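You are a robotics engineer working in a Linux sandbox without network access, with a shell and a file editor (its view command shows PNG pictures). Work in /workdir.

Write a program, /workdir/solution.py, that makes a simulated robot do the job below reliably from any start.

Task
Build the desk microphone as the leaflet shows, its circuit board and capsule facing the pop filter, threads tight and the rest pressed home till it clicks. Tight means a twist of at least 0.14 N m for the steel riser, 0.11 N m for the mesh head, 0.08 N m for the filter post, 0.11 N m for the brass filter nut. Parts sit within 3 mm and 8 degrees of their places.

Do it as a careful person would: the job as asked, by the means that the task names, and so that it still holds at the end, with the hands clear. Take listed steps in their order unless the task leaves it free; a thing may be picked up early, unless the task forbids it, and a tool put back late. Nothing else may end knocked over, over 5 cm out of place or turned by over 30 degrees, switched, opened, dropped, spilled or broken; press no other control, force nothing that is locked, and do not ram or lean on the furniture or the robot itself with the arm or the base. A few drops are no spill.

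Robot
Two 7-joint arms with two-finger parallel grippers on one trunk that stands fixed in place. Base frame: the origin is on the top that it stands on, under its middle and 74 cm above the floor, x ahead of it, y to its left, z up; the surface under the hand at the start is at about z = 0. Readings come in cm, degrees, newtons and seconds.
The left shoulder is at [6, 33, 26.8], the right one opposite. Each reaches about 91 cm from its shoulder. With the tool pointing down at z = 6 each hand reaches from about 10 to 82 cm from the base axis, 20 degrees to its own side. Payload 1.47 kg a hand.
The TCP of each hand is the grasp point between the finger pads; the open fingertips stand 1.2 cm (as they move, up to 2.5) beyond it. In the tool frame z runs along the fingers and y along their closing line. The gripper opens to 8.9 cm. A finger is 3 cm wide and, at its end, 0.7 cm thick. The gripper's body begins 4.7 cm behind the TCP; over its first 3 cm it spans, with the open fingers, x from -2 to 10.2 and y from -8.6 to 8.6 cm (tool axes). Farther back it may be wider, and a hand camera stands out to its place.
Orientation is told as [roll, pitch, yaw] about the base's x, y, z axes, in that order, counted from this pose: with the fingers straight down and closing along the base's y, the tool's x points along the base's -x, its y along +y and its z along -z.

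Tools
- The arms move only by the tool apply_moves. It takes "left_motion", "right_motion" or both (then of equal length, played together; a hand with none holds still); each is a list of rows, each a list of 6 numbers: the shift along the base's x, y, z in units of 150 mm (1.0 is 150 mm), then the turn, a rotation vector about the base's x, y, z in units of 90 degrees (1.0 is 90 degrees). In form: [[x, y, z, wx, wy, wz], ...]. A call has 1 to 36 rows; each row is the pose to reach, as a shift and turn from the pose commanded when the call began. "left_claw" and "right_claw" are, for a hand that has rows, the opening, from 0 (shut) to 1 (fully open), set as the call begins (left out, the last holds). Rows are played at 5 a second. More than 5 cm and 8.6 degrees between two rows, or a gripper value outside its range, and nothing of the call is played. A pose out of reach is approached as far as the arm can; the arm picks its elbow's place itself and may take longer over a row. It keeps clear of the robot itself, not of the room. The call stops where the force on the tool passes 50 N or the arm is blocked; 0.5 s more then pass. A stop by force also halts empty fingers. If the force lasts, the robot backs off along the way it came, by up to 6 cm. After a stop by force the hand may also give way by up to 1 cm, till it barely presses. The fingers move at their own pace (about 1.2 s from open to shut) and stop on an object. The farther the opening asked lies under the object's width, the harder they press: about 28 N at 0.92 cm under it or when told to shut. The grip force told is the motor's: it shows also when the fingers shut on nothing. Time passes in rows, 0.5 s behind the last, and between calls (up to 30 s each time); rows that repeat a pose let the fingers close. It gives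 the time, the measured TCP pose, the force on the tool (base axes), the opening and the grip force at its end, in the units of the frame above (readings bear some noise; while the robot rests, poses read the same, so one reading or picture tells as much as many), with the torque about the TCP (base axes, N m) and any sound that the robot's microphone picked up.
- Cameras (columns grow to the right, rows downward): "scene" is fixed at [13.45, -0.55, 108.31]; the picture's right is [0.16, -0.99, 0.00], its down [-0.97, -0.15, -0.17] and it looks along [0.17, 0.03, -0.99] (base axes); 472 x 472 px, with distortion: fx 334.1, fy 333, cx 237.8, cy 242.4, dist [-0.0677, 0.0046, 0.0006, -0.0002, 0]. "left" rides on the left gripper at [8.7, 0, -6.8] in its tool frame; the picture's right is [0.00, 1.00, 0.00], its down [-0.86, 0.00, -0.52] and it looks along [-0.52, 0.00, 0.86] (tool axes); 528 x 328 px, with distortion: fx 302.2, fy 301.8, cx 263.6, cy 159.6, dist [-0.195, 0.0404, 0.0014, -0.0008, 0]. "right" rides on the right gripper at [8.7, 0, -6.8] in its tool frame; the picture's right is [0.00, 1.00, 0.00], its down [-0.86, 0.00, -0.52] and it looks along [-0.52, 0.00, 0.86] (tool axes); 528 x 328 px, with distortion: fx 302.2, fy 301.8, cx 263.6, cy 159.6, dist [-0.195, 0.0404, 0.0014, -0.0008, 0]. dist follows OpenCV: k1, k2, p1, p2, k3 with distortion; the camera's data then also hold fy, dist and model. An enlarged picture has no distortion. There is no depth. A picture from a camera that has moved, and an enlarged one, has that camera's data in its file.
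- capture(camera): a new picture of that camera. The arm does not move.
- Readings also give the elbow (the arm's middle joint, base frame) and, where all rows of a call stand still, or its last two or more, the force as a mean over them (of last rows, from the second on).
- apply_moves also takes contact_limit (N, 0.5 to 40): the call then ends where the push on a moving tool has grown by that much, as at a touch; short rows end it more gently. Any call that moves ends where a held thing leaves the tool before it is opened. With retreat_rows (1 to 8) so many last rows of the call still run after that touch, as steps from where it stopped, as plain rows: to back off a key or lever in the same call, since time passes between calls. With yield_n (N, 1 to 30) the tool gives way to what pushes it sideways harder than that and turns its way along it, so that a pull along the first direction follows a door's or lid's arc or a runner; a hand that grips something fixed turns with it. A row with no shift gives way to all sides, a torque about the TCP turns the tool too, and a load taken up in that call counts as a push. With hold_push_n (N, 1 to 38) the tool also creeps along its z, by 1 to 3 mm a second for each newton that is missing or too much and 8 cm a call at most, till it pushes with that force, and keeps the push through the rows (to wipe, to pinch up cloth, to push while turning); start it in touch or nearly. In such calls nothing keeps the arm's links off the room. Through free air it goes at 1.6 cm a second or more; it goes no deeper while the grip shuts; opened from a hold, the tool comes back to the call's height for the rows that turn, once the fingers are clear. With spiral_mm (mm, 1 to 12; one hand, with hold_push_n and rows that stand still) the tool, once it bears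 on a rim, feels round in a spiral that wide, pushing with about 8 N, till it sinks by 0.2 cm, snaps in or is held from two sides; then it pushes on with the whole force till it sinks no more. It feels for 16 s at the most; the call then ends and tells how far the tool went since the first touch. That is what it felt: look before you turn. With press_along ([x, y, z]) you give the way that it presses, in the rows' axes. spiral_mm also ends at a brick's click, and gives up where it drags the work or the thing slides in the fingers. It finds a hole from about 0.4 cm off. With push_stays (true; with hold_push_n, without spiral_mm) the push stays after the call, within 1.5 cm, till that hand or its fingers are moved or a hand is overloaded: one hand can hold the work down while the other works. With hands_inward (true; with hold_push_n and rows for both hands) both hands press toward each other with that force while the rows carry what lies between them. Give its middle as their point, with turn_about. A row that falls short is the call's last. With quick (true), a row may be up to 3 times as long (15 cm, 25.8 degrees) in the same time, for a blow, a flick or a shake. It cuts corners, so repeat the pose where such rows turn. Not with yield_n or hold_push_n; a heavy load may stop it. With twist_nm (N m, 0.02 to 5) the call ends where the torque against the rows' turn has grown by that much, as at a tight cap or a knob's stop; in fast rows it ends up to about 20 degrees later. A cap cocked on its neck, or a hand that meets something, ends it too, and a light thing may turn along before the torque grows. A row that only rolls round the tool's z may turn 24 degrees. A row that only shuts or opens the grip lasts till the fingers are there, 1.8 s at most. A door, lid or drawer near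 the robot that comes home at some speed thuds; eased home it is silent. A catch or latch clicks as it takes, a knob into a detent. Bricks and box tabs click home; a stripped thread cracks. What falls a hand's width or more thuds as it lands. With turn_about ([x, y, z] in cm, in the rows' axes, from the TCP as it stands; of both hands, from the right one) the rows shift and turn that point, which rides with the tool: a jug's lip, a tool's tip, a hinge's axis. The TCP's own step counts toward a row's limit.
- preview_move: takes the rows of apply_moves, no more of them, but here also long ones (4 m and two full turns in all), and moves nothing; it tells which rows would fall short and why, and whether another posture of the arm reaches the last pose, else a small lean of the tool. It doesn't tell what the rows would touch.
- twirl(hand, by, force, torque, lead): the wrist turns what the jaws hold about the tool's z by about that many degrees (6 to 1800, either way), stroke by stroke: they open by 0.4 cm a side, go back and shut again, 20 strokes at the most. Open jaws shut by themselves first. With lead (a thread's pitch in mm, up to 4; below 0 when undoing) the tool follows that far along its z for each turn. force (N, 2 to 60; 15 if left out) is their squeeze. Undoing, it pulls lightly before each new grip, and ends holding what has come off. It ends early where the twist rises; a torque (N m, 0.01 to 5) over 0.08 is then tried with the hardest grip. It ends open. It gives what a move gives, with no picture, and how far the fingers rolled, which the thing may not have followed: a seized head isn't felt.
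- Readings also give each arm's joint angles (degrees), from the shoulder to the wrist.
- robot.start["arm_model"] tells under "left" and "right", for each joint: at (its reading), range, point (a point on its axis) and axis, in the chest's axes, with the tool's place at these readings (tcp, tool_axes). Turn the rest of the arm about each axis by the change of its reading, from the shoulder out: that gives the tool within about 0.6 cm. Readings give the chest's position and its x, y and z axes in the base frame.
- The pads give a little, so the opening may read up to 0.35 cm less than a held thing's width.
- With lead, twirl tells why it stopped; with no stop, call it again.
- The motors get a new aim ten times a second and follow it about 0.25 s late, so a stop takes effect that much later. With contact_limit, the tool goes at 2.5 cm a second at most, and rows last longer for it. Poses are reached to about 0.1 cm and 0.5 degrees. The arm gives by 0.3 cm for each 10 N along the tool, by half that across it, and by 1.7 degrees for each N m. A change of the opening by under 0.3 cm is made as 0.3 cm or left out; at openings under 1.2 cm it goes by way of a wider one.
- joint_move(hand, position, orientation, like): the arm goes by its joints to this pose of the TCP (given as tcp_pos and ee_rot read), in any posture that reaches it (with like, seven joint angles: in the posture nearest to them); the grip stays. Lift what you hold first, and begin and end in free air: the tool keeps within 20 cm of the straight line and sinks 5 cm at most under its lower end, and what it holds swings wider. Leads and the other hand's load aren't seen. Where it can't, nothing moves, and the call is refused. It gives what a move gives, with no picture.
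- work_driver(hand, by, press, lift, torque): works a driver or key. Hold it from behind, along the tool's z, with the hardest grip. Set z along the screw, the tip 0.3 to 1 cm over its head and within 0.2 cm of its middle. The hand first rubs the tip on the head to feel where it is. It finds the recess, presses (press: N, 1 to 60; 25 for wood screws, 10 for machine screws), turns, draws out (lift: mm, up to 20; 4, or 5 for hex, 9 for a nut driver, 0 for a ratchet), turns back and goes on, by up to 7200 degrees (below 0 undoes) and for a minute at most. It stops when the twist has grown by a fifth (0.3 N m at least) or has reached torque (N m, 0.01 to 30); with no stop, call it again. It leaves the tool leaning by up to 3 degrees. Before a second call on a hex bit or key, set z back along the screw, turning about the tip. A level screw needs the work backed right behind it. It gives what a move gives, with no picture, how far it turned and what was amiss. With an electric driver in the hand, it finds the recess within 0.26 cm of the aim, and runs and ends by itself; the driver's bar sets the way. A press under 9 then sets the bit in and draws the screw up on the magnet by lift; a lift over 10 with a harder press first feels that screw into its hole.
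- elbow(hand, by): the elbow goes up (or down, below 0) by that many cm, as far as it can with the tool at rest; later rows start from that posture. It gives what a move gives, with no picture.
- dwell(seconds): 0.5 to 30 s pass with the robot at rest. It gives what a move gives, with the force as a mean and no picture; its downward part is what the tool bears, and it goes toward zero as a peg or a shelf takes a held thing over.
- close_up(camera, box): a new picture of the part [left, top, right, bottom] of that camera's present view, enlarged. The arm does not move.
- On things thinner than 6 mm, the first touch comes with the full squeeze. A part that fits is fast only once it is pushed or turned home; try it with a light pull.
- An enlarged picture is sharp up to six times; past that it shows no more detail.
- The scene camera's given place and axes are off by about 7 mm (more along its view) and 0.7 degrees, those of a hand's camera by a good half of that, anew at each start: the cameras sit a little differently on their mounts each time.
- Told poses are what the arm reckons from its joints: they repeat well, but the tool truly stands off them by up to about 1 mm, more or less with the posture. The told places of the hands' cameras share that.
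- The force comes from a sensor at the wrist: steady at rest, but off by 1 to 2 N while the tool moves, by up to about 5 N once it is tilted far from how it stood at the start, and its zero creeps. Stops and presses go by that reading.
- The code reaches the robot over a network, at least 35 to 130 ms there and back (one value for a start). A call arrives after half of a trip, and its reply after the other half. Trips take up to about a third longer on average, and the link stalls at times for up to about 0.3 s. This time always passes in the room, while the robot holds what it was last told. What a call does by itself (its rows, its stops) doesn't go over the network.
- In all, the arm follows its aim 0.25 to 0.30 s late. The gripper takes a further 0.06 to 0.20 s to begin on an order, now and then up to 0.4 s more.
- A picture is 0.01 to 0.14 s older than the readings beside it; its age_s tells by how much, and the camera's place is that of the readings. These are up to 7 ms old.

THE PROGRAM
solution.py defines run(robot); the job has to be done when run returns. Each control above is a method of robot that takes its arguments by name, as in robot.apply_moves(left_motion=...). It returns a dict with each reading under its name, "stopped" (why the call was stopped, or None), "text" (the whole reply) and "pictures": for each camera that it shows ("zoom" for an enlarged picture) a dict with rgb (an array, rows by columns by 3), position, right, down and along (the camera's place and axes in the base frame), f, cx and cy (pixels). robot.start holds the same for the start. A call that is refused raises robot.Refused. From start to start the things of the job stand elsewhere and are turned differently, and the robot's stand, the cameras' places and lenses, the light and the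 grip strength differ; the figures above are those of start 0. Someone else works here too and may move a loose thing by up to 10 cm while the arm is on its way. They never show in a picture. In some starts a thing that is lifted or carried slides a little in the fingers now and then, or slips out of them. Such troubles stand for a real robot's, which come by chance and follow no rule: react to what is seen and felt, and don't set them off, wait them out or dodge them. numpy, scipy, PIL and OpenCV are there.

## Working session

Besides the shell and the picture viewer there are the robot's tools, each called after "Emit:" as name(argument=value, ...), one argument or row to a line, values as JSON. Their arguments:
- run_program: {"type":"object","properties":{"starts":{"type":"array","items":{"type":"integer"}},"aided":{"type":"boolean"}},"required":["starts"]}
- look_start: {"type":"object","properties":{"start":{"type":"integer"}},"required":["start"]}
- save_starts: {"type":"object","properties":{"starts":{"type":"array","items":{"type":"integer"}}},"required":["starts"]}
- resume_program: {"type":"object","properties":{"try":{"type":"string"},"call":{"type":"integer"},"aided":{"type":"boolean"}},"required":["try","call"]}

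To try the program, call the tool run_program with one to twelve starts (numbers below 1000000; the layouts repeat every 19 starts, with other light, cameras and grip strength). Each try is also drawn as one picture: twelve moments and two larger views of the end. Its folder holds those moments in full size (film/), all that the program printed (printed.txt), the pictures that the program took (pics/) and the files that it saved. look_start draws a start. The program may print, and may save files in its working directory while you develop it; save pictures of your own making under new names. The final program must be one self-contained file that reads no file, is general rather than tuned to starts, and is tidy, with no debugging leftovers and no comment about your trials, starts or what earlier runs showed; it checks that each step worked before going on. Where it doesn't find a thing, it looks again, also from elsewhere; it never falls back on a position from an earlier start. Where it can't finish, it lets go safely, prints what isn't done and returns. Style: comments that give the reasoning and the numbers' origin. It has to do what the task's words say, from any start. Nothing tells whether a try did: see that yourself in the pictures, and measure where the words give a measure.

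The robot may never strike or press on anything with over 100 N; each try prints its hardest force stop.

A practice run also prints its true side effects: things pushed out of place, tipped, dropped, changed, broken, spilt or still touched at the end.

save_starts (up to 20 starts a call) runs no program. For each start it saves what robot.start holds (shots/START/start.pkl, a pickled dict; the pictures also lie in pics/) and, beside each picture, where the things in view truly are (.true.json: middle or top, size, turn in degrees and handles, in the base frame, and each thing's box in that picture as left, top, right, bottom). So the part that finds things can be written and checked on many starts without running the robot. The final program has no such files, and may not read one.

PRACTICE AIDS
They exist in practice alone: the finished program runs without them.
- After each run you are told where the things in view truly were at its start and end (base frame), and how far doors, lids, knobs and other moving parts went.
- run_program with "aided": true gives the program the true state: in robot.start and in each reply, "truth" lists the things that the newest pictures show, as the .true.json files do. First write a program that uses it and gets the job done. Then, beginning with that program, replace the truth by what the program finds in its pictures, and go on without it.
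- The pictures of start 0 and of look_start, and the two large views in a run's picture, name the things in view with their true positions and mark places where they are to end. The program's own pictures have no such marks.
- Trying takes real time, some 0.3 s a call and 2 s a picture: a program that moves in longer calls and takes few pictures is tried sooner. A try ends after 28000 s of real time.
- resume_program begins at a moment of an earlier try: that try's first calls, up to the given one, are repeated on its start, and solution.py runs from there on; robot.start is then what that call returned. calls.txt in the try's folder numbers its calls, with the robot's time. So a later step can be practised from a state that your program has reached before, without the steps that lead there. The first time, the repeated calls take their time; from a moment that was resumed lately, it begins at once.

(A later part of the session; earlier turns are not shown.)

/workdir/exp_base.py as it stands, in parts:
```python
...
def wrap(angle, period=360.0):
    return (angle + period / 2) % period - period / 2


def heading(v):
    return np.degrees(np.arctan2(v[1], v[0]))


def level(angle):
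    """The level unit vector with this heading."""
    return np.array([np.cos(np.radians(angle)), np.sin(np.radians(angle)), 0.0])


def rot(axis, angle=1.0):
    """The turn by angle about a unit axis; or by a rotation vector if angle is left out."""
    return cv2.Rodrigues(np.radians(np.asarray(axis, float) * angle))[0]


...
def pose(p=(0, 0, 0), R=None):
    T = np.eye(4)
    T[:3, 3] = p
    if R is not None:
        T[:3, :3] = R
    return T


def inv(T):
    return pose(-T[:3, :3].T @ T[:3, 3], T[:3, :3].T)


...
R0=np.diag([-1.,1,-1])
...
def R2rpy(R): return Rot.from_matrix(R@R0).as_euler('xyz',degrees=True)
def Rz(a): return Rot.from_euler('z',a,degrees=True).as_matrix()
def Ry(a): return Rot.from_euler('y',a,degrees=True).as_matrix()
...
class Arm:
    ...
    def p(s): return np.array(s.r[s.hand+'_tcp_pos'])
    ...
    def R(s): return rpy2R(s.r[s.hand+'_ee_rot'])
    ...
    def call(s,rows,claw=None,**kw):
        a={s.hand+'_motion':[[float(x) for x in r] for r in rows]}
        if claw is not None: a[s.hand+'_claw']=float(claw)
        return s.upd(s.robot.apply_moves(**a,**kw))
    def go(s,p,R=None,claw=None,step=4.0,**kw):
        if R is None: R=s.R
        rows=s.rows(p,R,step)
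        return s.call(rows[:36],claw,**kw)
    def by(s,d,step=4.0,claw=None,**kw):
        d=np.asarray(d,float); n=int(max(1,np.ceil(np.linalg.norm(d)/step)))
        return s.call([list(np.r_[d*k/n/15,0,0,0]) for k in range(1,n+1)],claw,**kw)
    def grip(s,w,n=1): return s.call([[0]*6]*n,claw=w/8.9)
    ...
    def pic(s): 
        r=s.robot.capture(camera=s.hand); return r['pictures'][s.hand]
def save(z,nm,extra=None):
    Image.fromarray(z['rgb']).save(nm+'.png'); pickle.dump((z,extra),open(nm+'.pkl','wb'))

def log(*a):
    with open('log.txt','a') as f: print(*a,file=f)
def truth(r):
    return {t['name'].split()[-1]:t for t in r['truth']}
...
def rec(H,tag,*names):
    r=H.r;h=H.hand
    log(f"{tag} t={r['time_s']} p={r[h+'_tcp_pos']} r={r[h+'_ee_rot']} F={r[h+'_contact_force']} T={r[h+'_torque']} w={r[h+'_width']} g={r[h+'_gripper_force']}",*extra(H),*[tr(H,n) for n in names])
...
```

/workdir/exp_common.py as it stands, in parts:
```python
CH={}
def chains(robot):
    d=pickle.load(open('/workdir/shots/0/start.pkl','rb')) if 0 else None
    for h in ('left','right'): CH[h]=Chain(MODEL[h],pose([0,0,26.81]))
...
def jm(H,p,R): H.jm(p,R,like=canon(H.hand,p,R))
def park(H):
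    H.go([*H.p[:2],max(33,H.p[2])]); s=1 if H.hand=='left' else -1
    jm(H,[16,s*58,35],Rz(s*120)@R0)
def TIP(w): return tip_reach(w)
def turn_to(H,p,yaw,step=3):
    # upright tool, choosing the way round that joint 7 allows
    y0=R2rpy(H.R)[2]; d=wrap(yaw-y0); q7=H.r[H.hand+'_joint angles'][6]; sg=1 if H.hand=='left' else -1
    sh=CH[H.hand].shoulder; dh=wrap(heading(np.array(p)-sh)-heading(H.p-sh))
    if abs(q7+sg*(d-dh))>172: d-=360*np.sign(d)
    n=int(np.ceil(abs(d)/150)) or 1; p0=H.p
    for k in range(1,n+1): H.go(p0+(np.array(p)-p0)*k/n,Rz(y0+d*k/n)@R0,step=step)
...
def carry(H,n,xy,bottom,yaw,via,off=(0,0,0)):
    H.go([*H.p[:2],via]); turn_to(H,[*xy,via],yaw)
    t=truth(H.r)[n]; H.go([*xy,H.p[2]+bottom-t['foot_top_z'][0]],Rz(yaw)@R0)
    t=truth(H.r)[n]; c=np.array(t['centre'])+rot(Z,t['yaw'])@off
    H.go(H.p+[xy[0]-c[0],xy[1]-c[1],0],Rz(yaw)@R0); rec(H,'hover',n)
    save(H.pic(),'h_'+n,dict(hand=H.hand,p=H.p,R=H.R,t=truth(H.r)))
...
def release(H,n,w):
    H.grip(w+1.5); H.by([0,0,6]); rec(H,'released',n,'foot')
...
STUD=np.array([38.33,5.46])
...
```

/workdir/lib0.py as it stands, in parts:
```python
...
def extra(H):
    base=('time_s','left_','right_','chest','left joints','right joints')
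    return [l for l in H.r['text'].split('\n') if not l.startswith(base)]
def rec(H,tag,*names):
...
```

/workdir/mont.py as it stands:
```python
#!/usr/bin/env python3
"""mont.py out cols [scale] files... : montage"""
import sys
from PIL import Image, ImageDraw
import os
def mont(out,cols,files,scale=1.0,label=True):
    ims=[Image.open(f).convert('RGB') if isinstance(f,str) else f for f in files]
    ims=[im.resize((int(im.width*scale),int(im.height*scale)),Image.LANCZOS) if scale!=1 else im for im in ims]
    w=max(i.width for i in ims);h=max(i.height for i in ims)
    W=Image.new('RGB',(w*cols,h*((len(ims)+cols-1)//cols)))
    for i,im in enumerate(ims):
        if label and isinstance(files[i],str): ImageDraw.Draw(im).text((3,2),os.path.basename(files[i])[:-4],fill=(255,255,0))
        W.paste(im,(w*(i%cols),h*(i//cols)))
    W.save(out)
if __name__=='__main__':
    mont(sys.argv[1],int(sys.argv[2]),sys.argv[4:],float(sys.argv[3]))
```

View /workdir/pics/leaf.png

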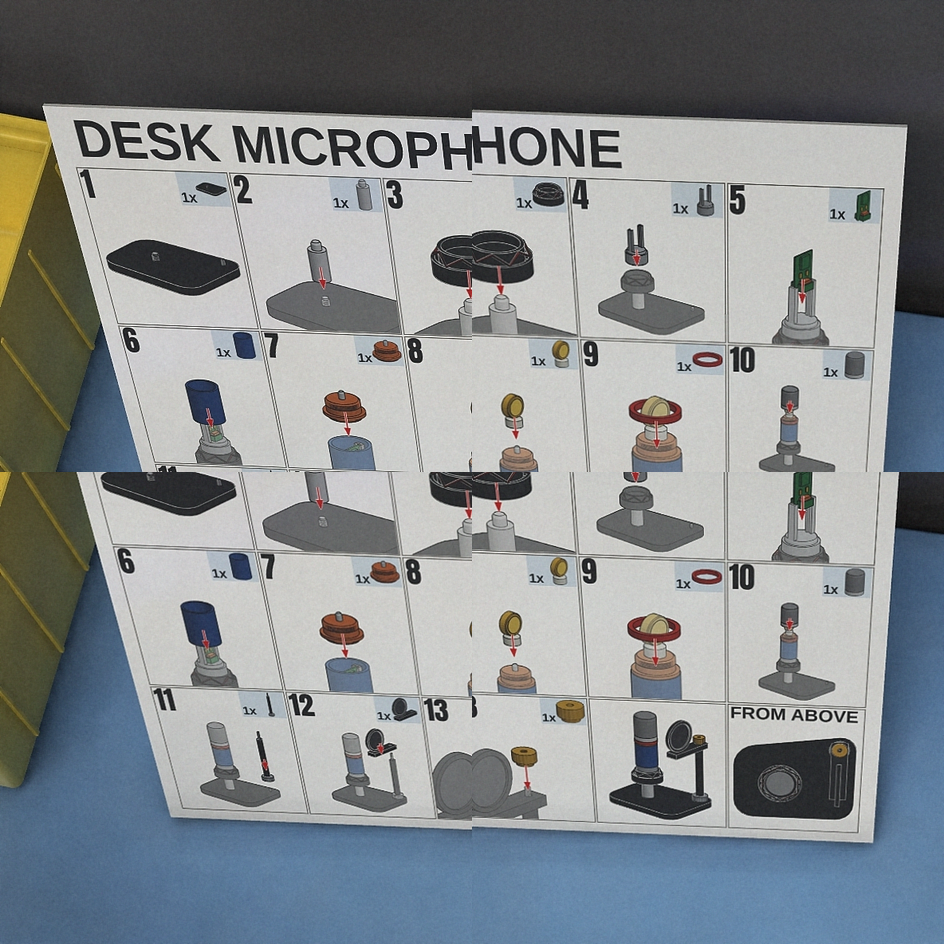

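View /workdir/pics/m.png

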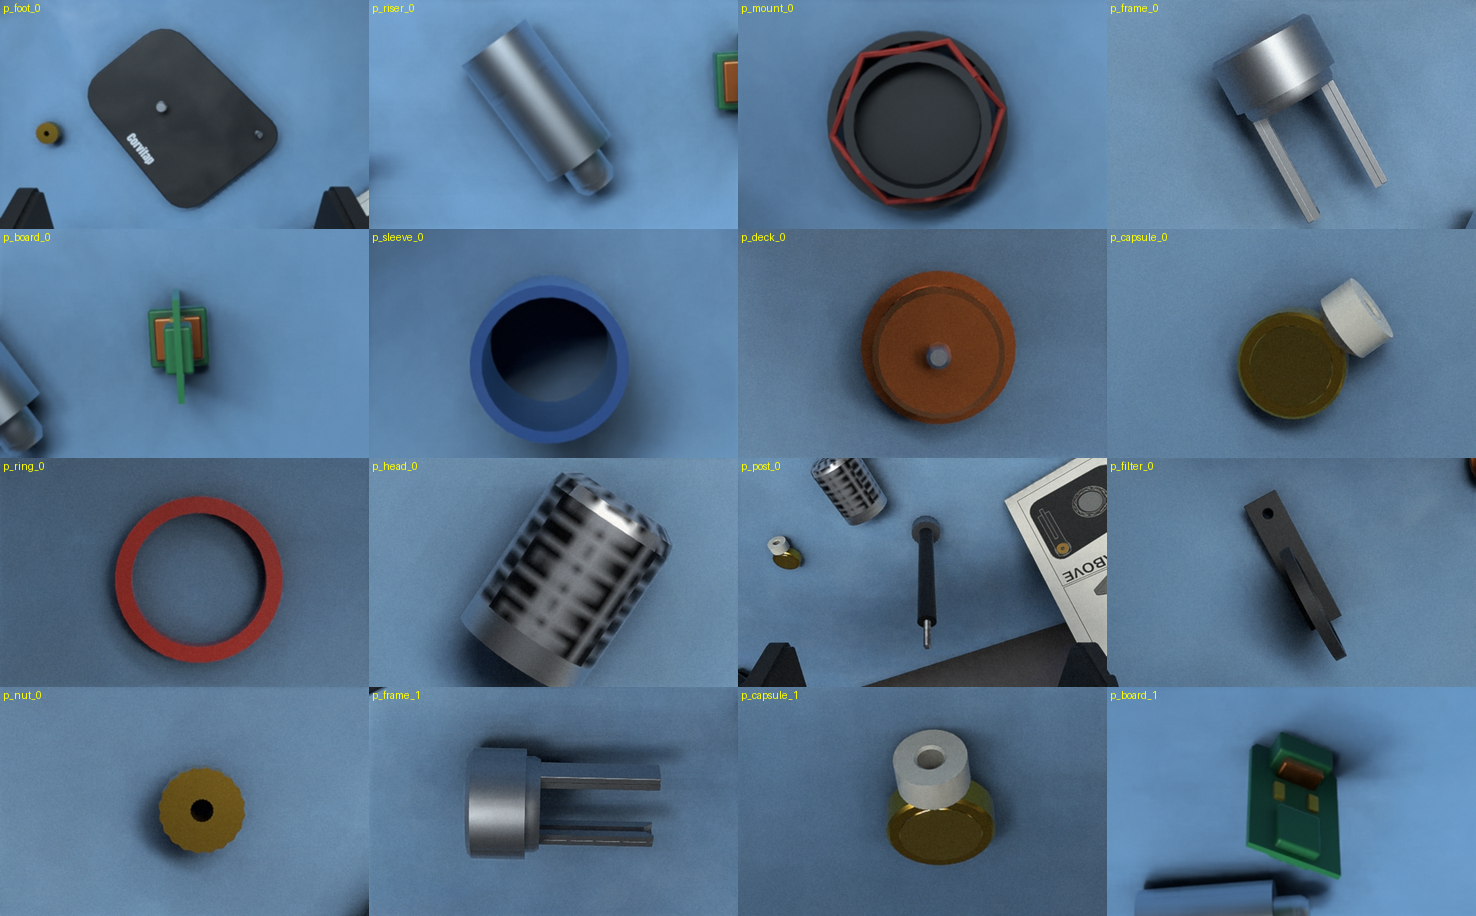

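```bash
cd /workdir && cat > exp_common2.py <<'EOF'
class Stop(Exception): pass
def need(ok,why):
    if not ok: log('STOP',why); raise Stop(why)
def cen(H,n,off=(0,0,0)):
    t=truth(H.r)[n]; return np.array(t['centre'])+rot(Z,t['yaw'])@off
def see_all(H):
    r=H.robot.capture(camera='scene'); H.r=dict(H.r); H.r['truth']=r['truth']; return truth(r)
def pick(H,n,yaw,tipz,w,off=(0,0,0),opening=1.6,hi=33):
    see_all(H)
    for _ in range(3):
        t=truth(H.r)[n]; c=cen(H,n,off); yw=yaw(t['yaw']) if callable(yaw) else yaw
        H.go([*H.p[:2],max(hi,H.p[2])]); R=Rz(yw)@R0
        jm(H,[*c[:2],hi],R); H.go([*c[:2],t['foot_top_z'][1]+6],R,claw=min(1,(w+opening)/8.9)); H.pic()
        if np.linalg.norm(cen(H,n,off)-c)<.3: break
        log('moved',n)
    H.go([*c[:2],tipz+TIP(w)],R,contact_limit=5); H.grip(0); rec(H,'grip',n)
    need(abs(H.r[H.hand+'_width']-w)<.5,'grip '+n)
def standup(H,n,al,along,w,spot,d=0.9,xc=0.6,length=None,tilt=90,axis_z=None,lane=10):
    see_all(H)
    for _ in range(3):
        t=truth(H.r)[n]; a=level(t['yaw']); Rp=rot(Z,t['yaw'])@rot(Y,tilt)
        o=np.array(t['centre'])-Rp[:,2]*t['size'][2]/2
        if axis_z: o[2]=axis_z
        c=o+Rp[:,2]*along; R=Rz(t['yaw']+180)@Ry(-al)@R0; p=c-R@[xc,0,TIP(w)-d]
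        H.go([*H.p[:2],max(33,H.p[2])]); jm(H,p+[0,0,30],R); H.go(p+[0,0,5],R,claw=(w+1.6)/8.9); H.pic()
        if np.linalg.norm(cen(H,n)-t['centre'])<.3: break
        log('moved',n)
    H.go(p,R,contact_limit=5); H.grip(0); rec(H,'grip',n); need(abs(H.r[H.hand+'_width']-w)<.5,'grip '+n)
    G=inv(pose(H.p,H.R))@pose(o,Rp); H.by([0,0,14]); rec(H,'lifted',n)
    save(H.pic(),'t_'+n,dict(hand=H.hand,p=H.p,R=H.R,G=G))
    sh=CH[H.hand].shoulder; spot=np.array([*spot,0.])
    Tt=min((pose(spot,rot(Z,h))@inv(G) for h in range(0,360,5)),key=lambda Tt:abs(wrap(heading(-Tt[:3,2])-heading(spot-sh)-(lane if H.hand=='left' else -lane))))
    turn_to(H,[*Tt[:2,3],26],heading(-Tt[:3,2])) if False else None
    H.go([*H.p[:2],26],Rz(R2rpy(H.R)[2])@R0); turn_to(H,[*Tt[:2,3],26],heading(-Tt[:3,2]))
    H.go(Tt[:3,3]+[0,0,10],Tt[:3,:3],step=3); H.go(Tt[:3,3]+[0,0,1],Tt[:3,:3]); rec(H,'above',n); H.by([0,0,-1.5],step=.1,contact_limit=2); rec(H,'set',n)
    H.grip(w+1.6); H.by(-H.R[:,2]*5+[0,0,1.5]); H.by([0,0,12]); rec(H,'stood',n)
    H.go(H.p+[0,0,10],Rz(heading(-Tt[:3,2]))@R0)
def heard(H): return 'heard' in H.r['text']
def press(H,n,forces=(4,10,16),down=3):
    H.by([0,0,-down],step=.15,contact_limit=3); rec(H,'touch',n)
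    for f in forces:
        H.call([[0]*6]*6,hold_push_n=f); rec(H,f'push{f}',n)
        if heard(H): return True
def tamp(H,n,xy,top,w,yaw,forces=(6,10,14,18,22,26,30,34,38)):
    H.go([*xy,top+TIP(w)+1.0+ (0 if H.p[2]>top+TIP(w)+1 else 0)],Rz(yaw)@R0) 
    return press(H,n,forces,2)
EOF
cat src/a_geom.py src/b_shapes.py src/c_parts.py src/e_arm.py lib0.py exp_common.py exp_common2.py > exp_base.py
cat exp_base.py > solution.py; cat >> solution.py <<'EOF'
def run(robot):
    chains(robot); L=Arm(robot,'left'); A=Arm(robot,'right')
    try:
        for n,t in see_all(L).items(): log(n,t['centre'],t['yaw'],t['tilt'],t['size'])
        standup(L,'frame',30,1.0,3.9,(33,20),d=1.4,xc=0.5)
        pick(L,'frame',lambda y:y,3.0,3.16); carry(L,'frame',STUD,8.8,8,18)
        ok=press(L,'frame',(4,10,16,20,24,28,32,36)); release(L,'frame',3.2)
        need(ok,'frame')
        pick(L,'board',lambda y:y+270,2.5,0.7); carry(L,'board',STUD,14.4,98,22)
        L.by([0,0,-2.0],step=.15,contact_limit=3); rec(L,'touch','board')
        save(L.pic(),'h_board2',dict(hand='left',p=L.p,R=L.R,t=truth(L.r)))
    except Stop: pass
EOF
```

```text
(no output)
```

Emit:
resume_program(
  try="010_start0",
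  call=50,
  aided=true,
)

```text
start 0: the program ran to its end; ended at 218 s after 16 calls; force stops 0; side effects: none; picture: runs/011_start0/film.png
truly, at the start (base frame, cm): cast microphone foot middle [40.1, 6.7, 1.4], turned 8.0 degrees; circuit board middle [22.9, 11.4, 2.0], turned -117.0 degrees; blue body sleeve middle [34.0, 32.1, 2.5], turned -63.0 degrees; red trim ring middle [11.4, -12.9, 0.3], turned 95.0 degrees; pop filter middle [39.6, -26.0, 3.9], turned 148.0 degrees; steel riser middle [20.9, 6.2, 1.1], turned 6.0 degrees; shock mount middle [35.5, 41.6, 1.3], turned 99.0 degrees; microphone frame middle [18.6, -2.4, 2.0], turned 58.0 degrees; copper capsule deck middle [27.2, -18.5, 1.4], turned -92.0 degrees; gold capsule middle [52.7, -20.6, 0.7], turned -24.0 degrees; mesh head middle [49.5, -9.1, 2.1], turned 176.0 degrees; filter post middle [57.5, -6.2, 7.2], turned -81.0 degrees; brass filter nut middle [35.0, -5.5, 0.7], turned -67.0 degrees; leaflet middle [65.6, 23.6, 13.3], turned -84.0 degrees; solder station heat knob middle [63.0, -49.1, 2.8], turned to 0.0 degrees (shut 0.0, open 270.0)
truly, at the end (base frame, cm): cast microphone foot middle [40.1, 6.7, 1.4], turned 8.0 degrees; circuit board middle [22.9, 11.4, 2.0], turned -117.0 degrees; blue body sleeve middle [34.0, 32.1, 2.5], turned -63.0 degrees; pop filter middle [39.6, -26.0, 3.9], turned 148.0 degrees; shock mount middle [38.3, 5.5, 6.9], turned 97.0 degrees; microphone frame middle [17.3, -11.0, 1.9], turned -165.0 degrees; copper capsule deck middle [27.2, -18.5, 1.4], turned -92.0 degrees; gold capsule middle [52.7, -20.6, 0.7], turned -24.0 degrees; mesh head middle [49.5, -9.1, 2.1], turned 176.0 degrees; filter post middle [57.5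, -6.2, 7.2], turned -81.0 degrees; brass filter nut middle [35.0, -5.5, 0.7], turned -67.0 degrees
truly, parts that move: solder station heat knob turns from 0 (shut) to 270 (open) degrees: 0 at the start, 0 to 0 on the way, 0 at the end
```

```bash
cd /workdir && cat runs/011_start0/log.txt | cut -c1-330; cat runs/011_start0/calls.txt | tail -n 18
```

```text
foot [40.1, 6.7, 1.4] 8.0 0 [16.2, 13.0, 2.7]
board [22.9, 11.4, 2.0] -117.0 0 [1.6, 2.6, 4.0]
ring [11.4, -12.9, 0.3] 95.0 0 [4.2, 4.2, 0.6]
filter [39.6, -26.0, 3.9] 148.0 0 [2.2, 10.0, 7.8]
riser [38.3, 5.5, 4.1] -72.0 0 [2.2, 2.2, 5.0]
mount [38.3, 5.5, 6.9] 97.0 0 [5.8, 5.8, 2.5]
frame [18.6, -2.4, 2.0] 58.0 90 [3.9, 3.9, 6.6]
deck [27.2, -18.5, 1.4] -92.0 0 [4.0, 4.0, 2.8]
capsule [52.7, -20.6, 0.7] -24.0 99 [1.8, 2.8, 3.8]
head [49.5, -9.1, 2.1] 176.0 90 [4.1, 4.1, 5.5]
post [57.5, -6.2, 7.2] -81.0 0 [2.8, 2.7, 14.4]
nut [35.0, -5.5, 0.7] -67.0 0 [2.1, 2.1, 1.4]
leaflet [65.6, 23.6, 13.3] -84.0 0 [42.0, 19.3, 26.5]
moved frame
moved frame
grip t=218.5 p=[20.56, -10.36, 3.1] r=[0.1, -30.0, 15.9] F=[-0.1, -0.4, 0.0] T=[0.05, 0.01, 0.04] w=0.0 g=23.0 ([17.3, -11.0, 1.9], -165.0, 90, [-0.4, 4.2])
STOP grip frame
49 191.0 s apply_moves
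50 192.0 s apply_moves
51 192.1 s capture
52 192.1 s capture
53 194.0 s apply_moves
54 198.5 s joint_move
55 200.5 s apply_moves
56 200.6 s capture
57 202.6 s apply_moves
58 204.5 s joint_move
59 206.6 s apply_moves
60 206.7 s capture
61 208.7 s apply_moves
62 211.9 s joint_move
63 213.9 s apply_moves
64 214.0 s capture
65 216.6 s apply_moves
66 218.5 s apply_moves
```

View /workdir/runs/011_start0/film.png

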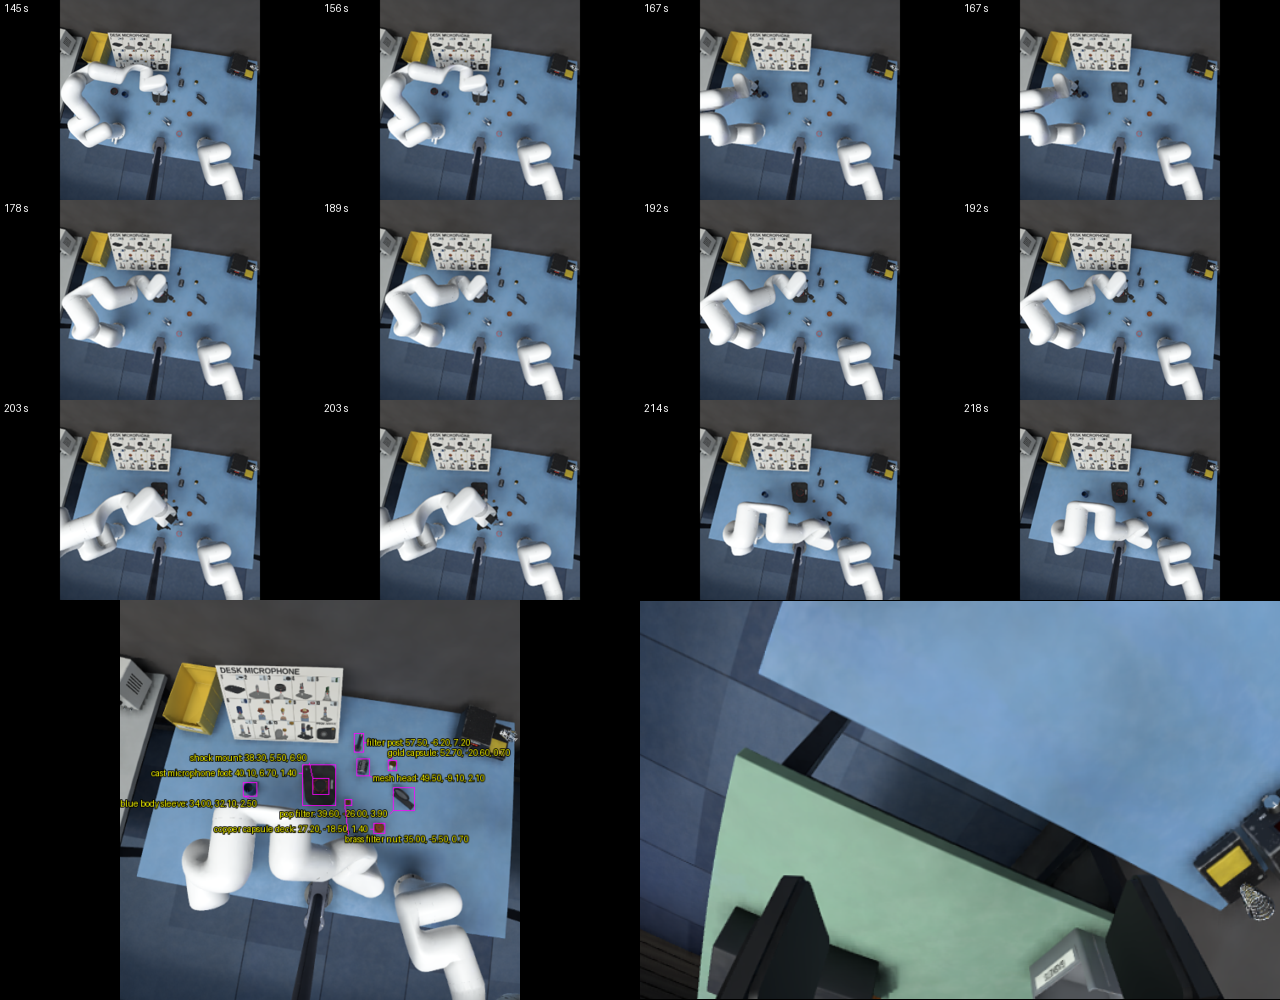

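```bash
cd /workdir && ls runs/011_start0/pics runs/011_start0; python3 mont.py pics/m.png 2 1.3 $(ls runs/011_start0/pics/*left.png | tail -n 4)
```

```text
runs/011_start0:
calls.txt
film
film.png
log.txt
pics
printed.txt
solution.py

runs/011_start0/pics:
070_scene.json
070_scene.png
071_scene.json
071_scene.png
075_left.json
075_left.png
080_left.json
080_left.png
085_left.json
085_left.png
```

View /workdir/pics/m.png

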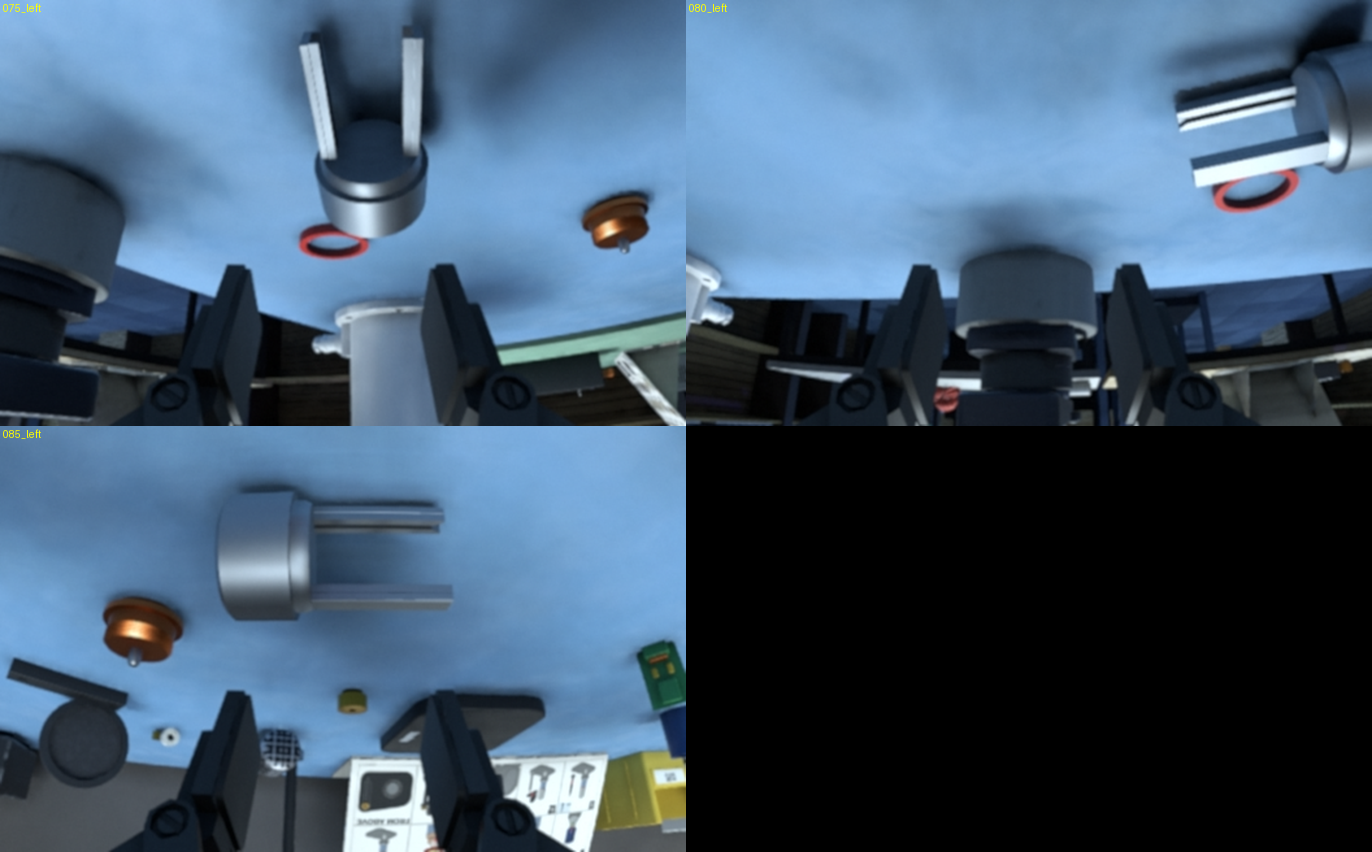

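```bash
cd /workdir
sed -i 's/def standup(H,n,al,along,w,spot,d=0.9,xc=0.6,length=None,tilt=90,axis_z=None,lane=10):/def standup(H,n,al,along,w,spot,d=0.9,xc=0.6,length=None,tilt=90,axis_z=None,lane=10,dy=0):/; s/t=truth(H.r)\[n\]; a=level(t\[.yaw.\]); Rp=/t=dict(truth(H.r)[n]); t["yaw"]+=dy; a=level(t["yaw"]); Rp=/' exp_common2.py
sed -i "s/^def see_all(H):/def see_all(H):\n    if 'truth' in H.r and SKIP: return truth(H.r)/; s/^class Stop(Exception): pass/class Stop(Exception): pass\nSKIP=False/" exp_common2.py
cat src/a_geom.py src/b_shapes.py src/c_parts.py src/e_arm.py lib0.py exp_common.py exp_common2.py > exp_base.py
cat exp_base.py > solution.py; cat >> solution.py <<'EOF'
def run(robot):
    global SKIP
    chains(robot); L=Arm(robot,'left'); A=Arm(robot,'right')
    try:
        L.by([0,0,1]); L.r=dict(L.r,truth=robot.capture(camera='left')['truth']); SKIP=True
        standup(L,'frame',30,1.0,3.9,(33,20),d=1.4,xc=0.5,dy=-90); SKIP=False
        pick(L,'frame',lambda y:y,3.0,3.16); carry(L,'frame',STUD,8.8,8,18)
        ok=press(L,'frame',(4,10,16,20,24,28,32,36)); release(L,'frame',3.2)
        need(ok,'frame')
        pick(L,'board',lambda y:y+270,2.5,0.7); carry(L,'board',STUD,14.4,98,22)
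        L.by([0,0,-2.0],step=.15,contact_limit=3); rec(L,'touch','board')
        save(L.pic(),'h_board2',dict(hand='left',p=L.p,R=L.R,t=truth(L.r)))
    except Stop: pass
EOF
python3 - <<'EOF'
import re
s=open('/workdir/lib0.py').read()
s=s.replace("""        r=s.robot.capture(camera=s.hand); return r['pictures'][s.hand]""","""        r=s.robot.capture(camera=s.hand)
        if 'truth' in r: s.r=dict(s.r,truth=r['truth'])
        return r['pictures'][s.hand]""")
open('/workdir/lib0.py','w').write(s)
EOF
grep -n "def pic" -A4 lib0.py
```

```text
51:    def pic(s): 
52-        r=s.robot.capture(camera=s.hand)
53-        if 'truth' in r: s.r=dict(s.r,truth=r['truth'])
54-        return r['pictures'][s.hand]
55-def save(z,nm,extra=None):
```

```bash
cd /workdir && cat > mk.sh <<'EOF'
#!/bin/sh
# usage: ./mk.sh runfile  -> experiment solution.py
cat src/a_geom.py src/b_shapes.py src/c_parts.py src/e_arm.py lib0.py exp_common.py exp_common2.py "$1" > solution.py
EOF
chmod +x mk.sh; sed -n '/^def run/,$p' solution.py > r.py; ./mk.sh r.py; python3 -c "import ast;ast.parse(open('solution.py').read())"
```

```text
(no output)
```

Emit:
resume_program(
  try="011_start0",
  call=64,
  aided=true,
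)

```text
start 0: the program ran to its end; ended at 304 s after 53 calls; force stops 1, the hardest at 50 N; side effects: dm board is still touched; picture: runs/012_start0/film.png
truly, at the start (base frame, cm): cast microphone foot middle [40.1, 6.7, 1.4], turned 8.0 degrees; circuit board middle [22.9, 11.4, 2.0], turned -117.0 degrees; blue body sleeve middle [34.0, 32.1, 2.5], turned -63.0 degrees; red trim ring middle [11.4, -12.9, 0.3], turned 95.0 degrees; pop filter middle [39.6, -26.0, 3.9], turned 148.0 degrees; steel riser middle [20.9, 6.2, 1.1], turned 6.0 degrees; shock mount middle [35.5, 41.6, 1.3], turned 99.0 degrees; microphone frame middle [18.6, -2.4, 2.0], turned 58.0 degrees; copper capsule deck middle [27.2, -18.5, 1.4], turned -92.0 degrees; gold capsule middle [52.7, -20.6, 0.7], turned -24.0 degrees; mesh head middle [49.5, -9.1, 2.1], turned 176.0 degrees; filter post middle [57.5, -6.2, 7.2], turned -81.0 degrees; brass filter nut middle [35.0, -5.5, 0.7], turned -67.0 degrees; leaflet middle [65.6, 23.6, 13.3], turned -84.0 degrees; solder station heat knob middle [63.0, -49.1, 2.8], turned to 0.0 degrees (shut 0.0, open 270.0)
truly, at the end (base frame, cm): cast microphone foot middle [40.1, 6.7, 1.4], turned 8.0 degrees; circuit board middle [38.3, 5.5, 14.4], turned -172.0 degrees; blue body sleeve middle [34.0, 32.1, 2.5], turned -63.0 degrees; red trim ring middle [11.4, -12.9, 0.3], turned 95.0 degrees; pop filter middle [39.6, -26.0, 3.9], turned 148.0 degrees; steel riser middle [38.3, 5.5, 4.1], turned -72.0 degrees; shock mount middle [38.3, 5.5, 6.9], turned 97.0 degrees; microphone frame middle [38.3, 5.5, 10.6], turned 7.0 degrees; copper capsule deck middle [27.2, -18.5, 1.4], turned -92.0 degrees; gold capsule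 middle [52.7, -20.6, 0.7], turned -24.0 degrees; mesh head middle [49.5, -9.1, 2.1], turned 176.0 degrees; filter post middle [57.5, -6.2, 7.2], turned -81.0 degrees; brass filter nut middle [35.0, -5.5, 0.7], turned -67.0 degrees; leaflet middle [65.6, 23.6, 13.3], turned -84.0 degrees
truly, parts that move: solder station heat knob turns from 0 (shut) to 270 (open) degrees: 0 at the start, 0 to 0 on the way, 0 at the end
```

```bash
cd /workdir && d=$(ls -d runs/* | tail -n 1); echo $d; cut -c1-330 $d/log.txt; tail -n 3 $d/calls.txt
```

```text
runs/012_start0
grip t=227.7 p=[19.02, -13.16, 3.07] r=[-0.4, -29.9, -73.8] F=[-0.1, -0.3, 0.5] T=[0.05, 0.02, -0.01] w=3.84 g=26.8 ([18.3, -11.0, 1.9], -165.0, 90, [-0.4, 4.2])
lifted t=229.1 p=[18.96, -13.09, 17.1] r=[-0.4, -30.1, -73.8] F=[0.1, -0.5, -0.8] T=[0.04, 0.03, -0.02] w=3.84 g=27.1 ([18.3, -10.9, 15.7], -165.0, 94, [13.1, 18.2])
above t=237.9 p=[34.11, 19.66, 2.55] r=[-0.1, 60.7, -14.8] F=[0.1, -0.7, -0.1] T=[0.08, -0.04, -0.1] w=3.84 g=27.1 stops so far: 1, the hardest at 50 N stopped in row 3 (left hand): the force on the tool passed its limit at 50 N (the readings are from after the stop); the commanded pose is now the measured one ([32.6, 20.0, 4.8]
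set t=239.1 p=[34.1, 19.66, 2.55] r=[-0.1, 60.7, -14.7] F=[-0.4, -0.3, 0.3] T=[0.08, -0.02, -0.05] w=3.84 g=27.1 stops so far: 1, the hardest at 50 N stopped in row 3 (left hand): the force on the tool changed by as much as was asked; the commanded pose now lies on the row's line, as far along as the tool got ([32.6, 20.0, 4.8],
stood t=242.7 p=[38.32, 18.56, 18.55] r=[-0.2, 60.6, -14.9] F=[-0.6, 0.3, 0.3] T=[0.0, -0.07, 0.02] w=5.52 g=0.0 stops so far: 1, the hardest at 50 N ([33.1, 20.0, 3.3], -91.0, 0, [0.0, 6.6])
grip t=258.5 p=[33.1, 19.9, 5.46] r=[0.2, 0.0, -91.0] F=[-0.3, -0.5, 0.1] T=[0.06, -0.04, 0.0] w=3.2 g=28.3 stops so far: 1, the hardest at 50 N ([33.1, 20.0, 3.3], -91.0, 0, [0.0, 6.6])
hover t=270.0 p=[38.53, 5.56, 14.26] r=[-0.3, 0.0, 7.7] F=[-0.1, -0.4, -0.6] T=[0.07, 0.0, -0.01] w=3.2 g=27.8 stops so far: 1, the hardest at 50 N ([38.4, 5.5, 12.1], 7.0, 1, [8.8, 15.4])
touch t=273.1 p=[38.5, 5.53, 12.84] r=[-0.3, 0.0, 7.7] F=[-0.5, 0.0, 0.3] T=[0.05, 0.0, -0.01] w=3.2 g=27.8 stops so far: 1, the hardest at 50 N stopped in row 11 (left hand): the force on the tool changed by as much as was asked; the commanded pose now lies on the row's line, as far along as the tool got ([38.4, 5.5, 10.7], 7.0
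push4 t=274.9 p=[38.5, 5.51, 12.83] r=[-0.2, 0.1, 7.7] F=[-1.1, 0.4, 2.8] T=[0.11, 0.04, -0.01] w=3.2 g=28.4 stops so far: 1, the hardest at 50 N ([38.4, 5.5, 10.7], 7.0, 0, [7.4, 14.0])
push10 t=276.7 p=[38.53, 5.51, 12.81] r=[-0.3, 0.0, 7.6] F=[-2.4, 1.0, 8.5] T=[0.15, 0.15, 0.0] w=3.2 g=27.7 stops so far: 1, the hardest at 50 N ([38.4, 5.5, 10.7], 7.0, 0, [7.3, 14.0])
push16 t=278.5 p=[38.57, 5.47, 12.76] r=[-0.3, 0.0, 7.7] F=[-4.1, 3.8, 15.8] T=[0.21, 0.16, -0.01] w=3.2 g=27.6 stops so far: 1, the hardest at 50 N ([38.4, 5.4, 10.6], 7.0, 1, [7.3, 14.0])
push20 t=280.4 p=[38.5, 5.49, 12.64] r=[-0.3, -0.1, 7.7] F=[-6.5, 6.0, 19.2] T=[0.24, 0.15, -0.01] w=3.2 g=27.8 heard: snap stops so far: 1, the hardest at 50 N ([38.4, 5.5, 10.6], 7.0, 1, [7.2, 13.9])
released t=283.9 p=[38.5, 5.62, 17.82] r=[-0.3, -0.1, 7.6] F=[-0.2, -0.3, 0.0] T=[0.06, -0.02, 0.0] w=4.72 g=0.0 stops so far: 1, the hardest at 50 N ([38.3, 5.5, 10.6], 7.0, 0, [7.3, 13.9]) ([40.1, 6.7, 1.4], 8.0, 0, [0.0, 2.7])
grip t=295.0 p=[22.84, 11.43, 4.99] r=[-0.2, 0.1, 152.8] F=[-0.2, 0.0, 0.4] T=[0.02, -0.03, 0.01] w=0.68 g=27.8 stops so far: 1, the hardest at 50 N ([22.9, 11.4, 2.0], -117.0, 0, [0.0, 4.0])
hover t=300.5 p=[38.3, 5.53, 19.35] r=[0.2, 0.0, 98.1] F=[-0.2, -0.3, -0.2] T=[0.05, -0.02, 0.0] w=0.68 g=27.7 stops so far: 1, the hardest at 50 N ([38.2, 5.5, 16.4], -172.0, 0, [14.4, 18.4])
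touch t=304.1 p=[38.34, 5.54, 17.34] r=[0.1, 0.0, 98.1] F=[0.3, 0.1, -0.1] T=[0.01, -0.02, 0.0] w=0.68 g=28.4 stops so far: 1, the hardest at 50 N ([38.3, 5.5, 14.4], -172.0, 0, [12.4, 16.4])
115 300.5 s capture
116 304.1 s apply_moves
117 304.1 s capture
```

```bash
cd /workdir
python3 - <<'EOF'
s=open('/workdir/lib0.py').read()
s=s.replace("""'left joints','right joints')
    return [l for l in""","""'left joints','right joints','stops so far')
    return [l[:70] for l in""")
open('/workdir/lib0.py','w').write(s)
EOF
cat > r.py <<'EOF'
def run(robot):
    chains(robot); L=Arm(robot,'left'); A=Arm(robot,'right')
    try:
        L.by([0,0,-1.6],step=.1,contact_limit=3); rec(L,'touch','board')
        L.grip(2.2); rec(L,'open','board'); L.by([0,0,5]); rec(L,'up','board'); save(L.pic(),'h_board3',dict(hand='left',p=L.p,R=L.R,t=truth(L.r)))
        L.go([*STUD,L.p[2]],Rz(8)@R0,claw=0)
        t=truth(L.r)['board']
        ok=tamp(L,'board',STUD,t['foot_top_z'][1],0,8); L.by([0,0,6]); rec(L,'after','board','frame')
        need(ok,'board')
        pick(L,'sleeve',20,2.5,4.08); carry(L,'sleeve',STUD,14.6,20,26)
        L.by([0,0,-4],step=.2,contact_limit=3); rec(L,'in','sleeve')
        ok=press(L,'sleeve',(4,8,12,16,20)); release(L,'sleeve',4.1)
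        if not ok:
            L.grip(3.1); ok=tamp(L,'sleeve',STUD,truth(L.r)['sleeve']['foot_top_z'][1],3.1,20); L.by([0,0,6]); rec(L,'after','sleeve')
        need(ok,'sleeve')
        park(L); A.r=L.r
        pick(A,'deck',-20,0.8,3.3); carry(A,'deck',STUD,15.2,-20,26)
        ok=press(A,'deck',(4,8,12,16,20)); release(A,'deck',3.3)
        if not ok:
            A.grip(1.4); ok=tamp(A,'deck',STUD,truth(A.r)['deck']['foot_top_z'][1]-.8,1.4,-20); A.by([0,0,6]); rec(A,'after','deck')
        need(ok,'deck')
    except Stop: pass
EOF
./mk.sh r.py
```

```text
(no output)
```

Emit:
resume_program(
  try="012_start0",
  call=116,
  aided=true,
)

```text
start 0: the program ran to its end; ended at 333 s after 17 calls; force stops 1, the hardest at 50 N; side effects: none; picture: runs/013_start0/film.png
truly, at the start (base frame, cm): cast microphone foot middle [40.1, 6.7, 1.4], turned 8.0 degrees; circuit board middle [22.9, 11.4, 2.0], turned -117.0 degrees; blue body sleeve middle [34.0, 32.1, 2.5], turned -63.0 degrees; red trim ring middle [11.4, -12.9, 0.3], turned 95.0 degrees; pop filter middle [39.6, -26.0, 3.9], turned 148.0 degrees; steel riser middle [20.9, 6.2, 1.1], turned 6.0 degrees; shock mount middle [35.5, 41.6, 1.3], turned 99.0 degrees; microphone frame middle [18.6, -2.4, 2.0], turned 58.0 degrees; copper capsule deck middle [27.2, -18.5, 1.4], turned -92.0 degrees; gold capsule middle [52.7, -20.6, 0.7], turned -24.0 degrees; mesh head middle [49.5, -9.1, 2.1], turned 176.0 degrees; filter post middle [57.5, -6.2, 7.2], turned -81.0 degrees; brass filter nut middle [35.0, -5.5, 0.7], turned -67.0 degrees; leaflet middle [65.6, 23.6, 13.3], turned -84.0 degrees; solder station heat knob middle [63.0, -49.1, 2.8], turned to 0.0 degrees (shut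 0.0, open 270.0)
truly, at the end (base frame, cm): cast microphone foot middle [39.5, 6.9, 1.4], turned 6.0 degrees; circuit board middle [23.9, 12.2, 0.6], turned 93.0 degrees; blue body sleeve middle [34.0, 32.1, 2.5], turned -63.0 degrees; red trim ring middle [11.4, -12.9, 0.3], turned 95.0 degrees; pop filter middle [39.6, -26.0, 3.9], turned 148.0 degrees; steel riser middle [37.7, 5.7, 4.1], turned -73.0 degrees; shock mount middle [37.7, 5.7, 6.9], turned 95.0 degrees; microphone frame middle [34.3, 20.3, 3.3], turned -96.0 degrees; copper capsule deck middle [27.2, -18.5, 1.4], turned -92.0 degrees; gold capsule middle [52.7, -20.6, 0.7], turned -24.0 degrees; mesh head middle [49.5, -9.1, 2.1], turned 176.0 degrees; filter post middle [57.5, -6.2, 7.2], turned -81.0 degrees; brass filter nut middle [35.0, -5.5, 0.7], turned -67.0 degrees; leaflet middle [65.6, 23.6, 13.3], turned -84.0 degrees
truly, parts that move: solder station heat knob turns from 0 (shut) to 270 (open) degrees: 0 at the start, 0 to 0 on the way, 0 at the end
```

```bash
cd /workdir && d=$(ls -d runs/* | tail -n 1); echo $d; cut -c1-300 $d/log.txt; tail -n 2 $d/calls.txt
```

```text
runs/013_start0
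touch t=306.9 p=[38.28, 5.56, 15.76] r=[0.4, 0.0, 97.8] F=[-0.1, -0.4, -0.1] T=[0.07, -0.01, 0.0] w=0.68 g=28.3 ([38.2, 5.5, 12.9], -172.0, 0, [10.9, 14.9])
open t=308.1 p=[38.27, 5.57, 15.76] r=[0.4, 0.0, 97.8] F=[0.1, -0.4, 0.3] T=[0.06, 0.02, 0.0] w=2.2 g=0.1 ([23.7, 10.5, 1.4], -125.0, 85, [-0.3, 3.1])
up t=309.1 p=[38.31, 5.49, 20.75] r=[0.3, 0.1, 97.7] F=[-0.2, -0.1, 0.4] T=[0.03, -0.02, 0.0] w=2.2 g=0.1 ([23.9, 12.2, 0.6], 93.0, 99, [-0.5, 1.7])
touch t=314.7 p=[38.41, 5.33, 10.55] r=[0.3, 0.2, 8.0] F=[-0.9, 0.6, 1.4] T=[0.07, -0.07, 0.0] w=0.56 g=0.0 stopped in row 2 (left hand): the force on the tool changed by as much ([23.9, 12.2, 0.6], 93.0, 99, [-0.5, 1.7])
push6 t=316.5 p=[38.43, 5.32, 10.53] r=[0.2, 0.0, 7.9] F=[-2.2, 1.5, 4.8] T=[0.1, -0.05, 0.0] w=0.56 g=0.1 ([23.9, 12.2, 0.6], 93.0, 99, [-0.5, 1.7])
push10 t=318.4 p=[38.43, 5.31, 10.51] r=[0.1, -0.2, 7.9] F=[-4.0, 2.1, 10.6] T=[0.11, -0.01, 0.03] w=0.6 g=0.5 ([23.9, 12.2, 0.6], 93.0, 99, [-0.5, 1.7])
push14 t=320.2 p=[38.44, 5.29, 10.51] r=[0.2, -0.2, 8.0] F=[-5.3, 3.3, 13.1] T=[0.13, -0.06, 0.04] w=0.64 g=0.6 ([23.9, 12.2, 0.6], 93.0, 99, [-0.5, 1.7])
push18 t=322.0 p=[38.44, 5.27, 10.5] r=[0.2, -0.3, 8.0] F=[-7.0, 4.5, 17.6] T=[0.25, -0.05, 0.07] w=0.64 g=1.8 ([23.9, 12.2, 0.6], 93.0, 99, [-0.5, 1.7])
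push22 t=324.4 p=[38.58, 5.02, 10.41] r=[-0.4, -0.7, 7.6] F=[-4.4, 1.1, 18.1] T=[0.12, -0.07, 0.04] w=0.36 g=0.1 ([23.9, 12.2, 0.6], 93.0, 99, [-0.5, 1.7])
push26 t=326.2 p=[38.58, 4.97, 10.41] r=[-0.4, -1.0, 7.6] F=[-8.1, 2.8, 26.5] T=[0.21, -0.12, 0.05] w=0.16 g=0.2 ([23.9, 12.2, 0.6], 93.0, 99, [-0.5, 1.7])
push30 t=328.0 p=[38.56, 4.97, 10.4] r=[-0.4, -1.0, 7.7] F=[-8.9, 2.8, 28.7] T=[0.25, -0.12, 0.08] w=0.16 g=0.1 ([23.9, 12.2, 0.6], 93.0, 99, [-0.5, 1.7])
push34 t=329.8 p=[38.56, 4.94, 10.39] r=[-0.4, -1.1, 7.7] F=[-10.9, 4.2, 32.6] T=[0.29, -0.14, 0.09] w=0.2 g=0.1 ([23.9, 12.2, 0.6], 93.0, 99, [-0.5, 1.7])
push38 t=331.6 p=[38.58, 4.91, 10.4] r=[-0.4, -1.2, 7.8] F=[-13.4, 5.9, 39.1] T=[0.38, -0.12, 0.12] w=0.28 g=0.1 ([23.9, 12.2, 0.6], 93.0, 99, [-0.5, 1.7])
after t=332.6 p=[38.36, 5.37, 14.37] r=[0.0, -0.1, 7.7] F=[-0.2, 0.0, -0.3] T=[0.01, -0.03, 0.0] w=0.48 g=0.0 ([23.9, 12.2, 0.6], 93.0, 99, [-0.5, 1.7]) ([34.3, 20.3, 3.3], -96.0, 0, [0.0, 6.6])
STOP board
132 331.6 s apply_moves
133 332.6 s apply_moves
```

```bash
cd /workdir
cat >> exp_common2.py <<'EOF'
def tamp(H,n,xy,top,w,yaw,forces=(6,10,14,18,22,26,30,34,38)):
    need(np.linalg.norm(cen(H,n)[:2]-xy)<6,'not there '+n)
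    H.go([*xy,max(H.p[2],top+TIP(w)+2)],Rz(yaw)@R0,claw=w/8.9); H.grip(w); H.go([*xy,top+TIP(w)+1],Rz(yaw)@R0)
    return press(H,n,forces,2)
def snap(H,n): save(H.pic(),n,dict(hand=H.hand,p=H.p,R=H.R,t=truth(H.r)))
EOF
cat > r.py <<'EOF'
def run(robot):
    global SKIP
    chains(robot); L=Arm(robot,'left'); A=Arm(robot,'right')
    try:
        L.by([0,0,1]); L.pic(); SKIP=True
        standup(L,'frame',30,1.25,3.9,(33,20),d=.52,xc=-.7,dy=-90); SKIP=False
        pick(L,'frame',lambda y:y,3.0,3.16); carry(L,'frame',STUD,8.8,8,18)
        ok=press(L,'frame',(4,10,16,20,24,28,32,36)); release(L,'frame',3.2)
        need(ok,'frame')
        pick(L,'board',lambda y:y+270,2.5,0.7); carry(L,'board',STUD,14.4,98,22)
        L.by([0,0,-3.4],step=.15,contact_limit=3); rec(L,'touch','board')
        L.grip(2.2); rec(L,'open','board'); L.by([0,0,5]); rec(L,'up','board'); snap(L,'h_board3')
        t=truth(L.r)['board']
        ok=tamp(L,'board',STUD,t['foot_top_z'][1],0,8); L.by([0,0,6]); rec(L,'after','board','frame'); snap(L,'h_board4')
        need(ok,'board')
        pick(L,'sleeve',20,2.5,4.08); carry(L,'sleeve',STUD,14.6,20,26)
        L.by([0,0,-4],step=.2,contact_limit=3); rec(L,'in','sleeve')
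        ok=press(L,'sleeve',(4,8,12,16,20)); release(L,'sleeve',4.1)
        if not ok:
            ok=tamp(L,'sleeve',STUD,truth(L.r)['sleeve']['foot_top_z'][1],3.1,20); L.by([0,0,6]); rec(L,'after','sleeve')
        need(ok,'sleeve')
        park(L); A.r=L.r
        pick(A,'deck',-20,0.8,3.3); carry(A,'deck',STUD,15.2,-20,26)
        ok=press(A,'deck',(4,8,12,16,20)); release(A,'deck',3.3)
        if not ok:
            ok=tamp(A,'deck',STUD,truth(A.r)['deck']['foot_top_z'][1]-.8,1.4,-20); A.by([0,0,6]); rec(A,'after','deck')
        need(ok,'deck')
    except Stop: pass
EOF
./mk.sh r.py
```

```text
(no output)
```

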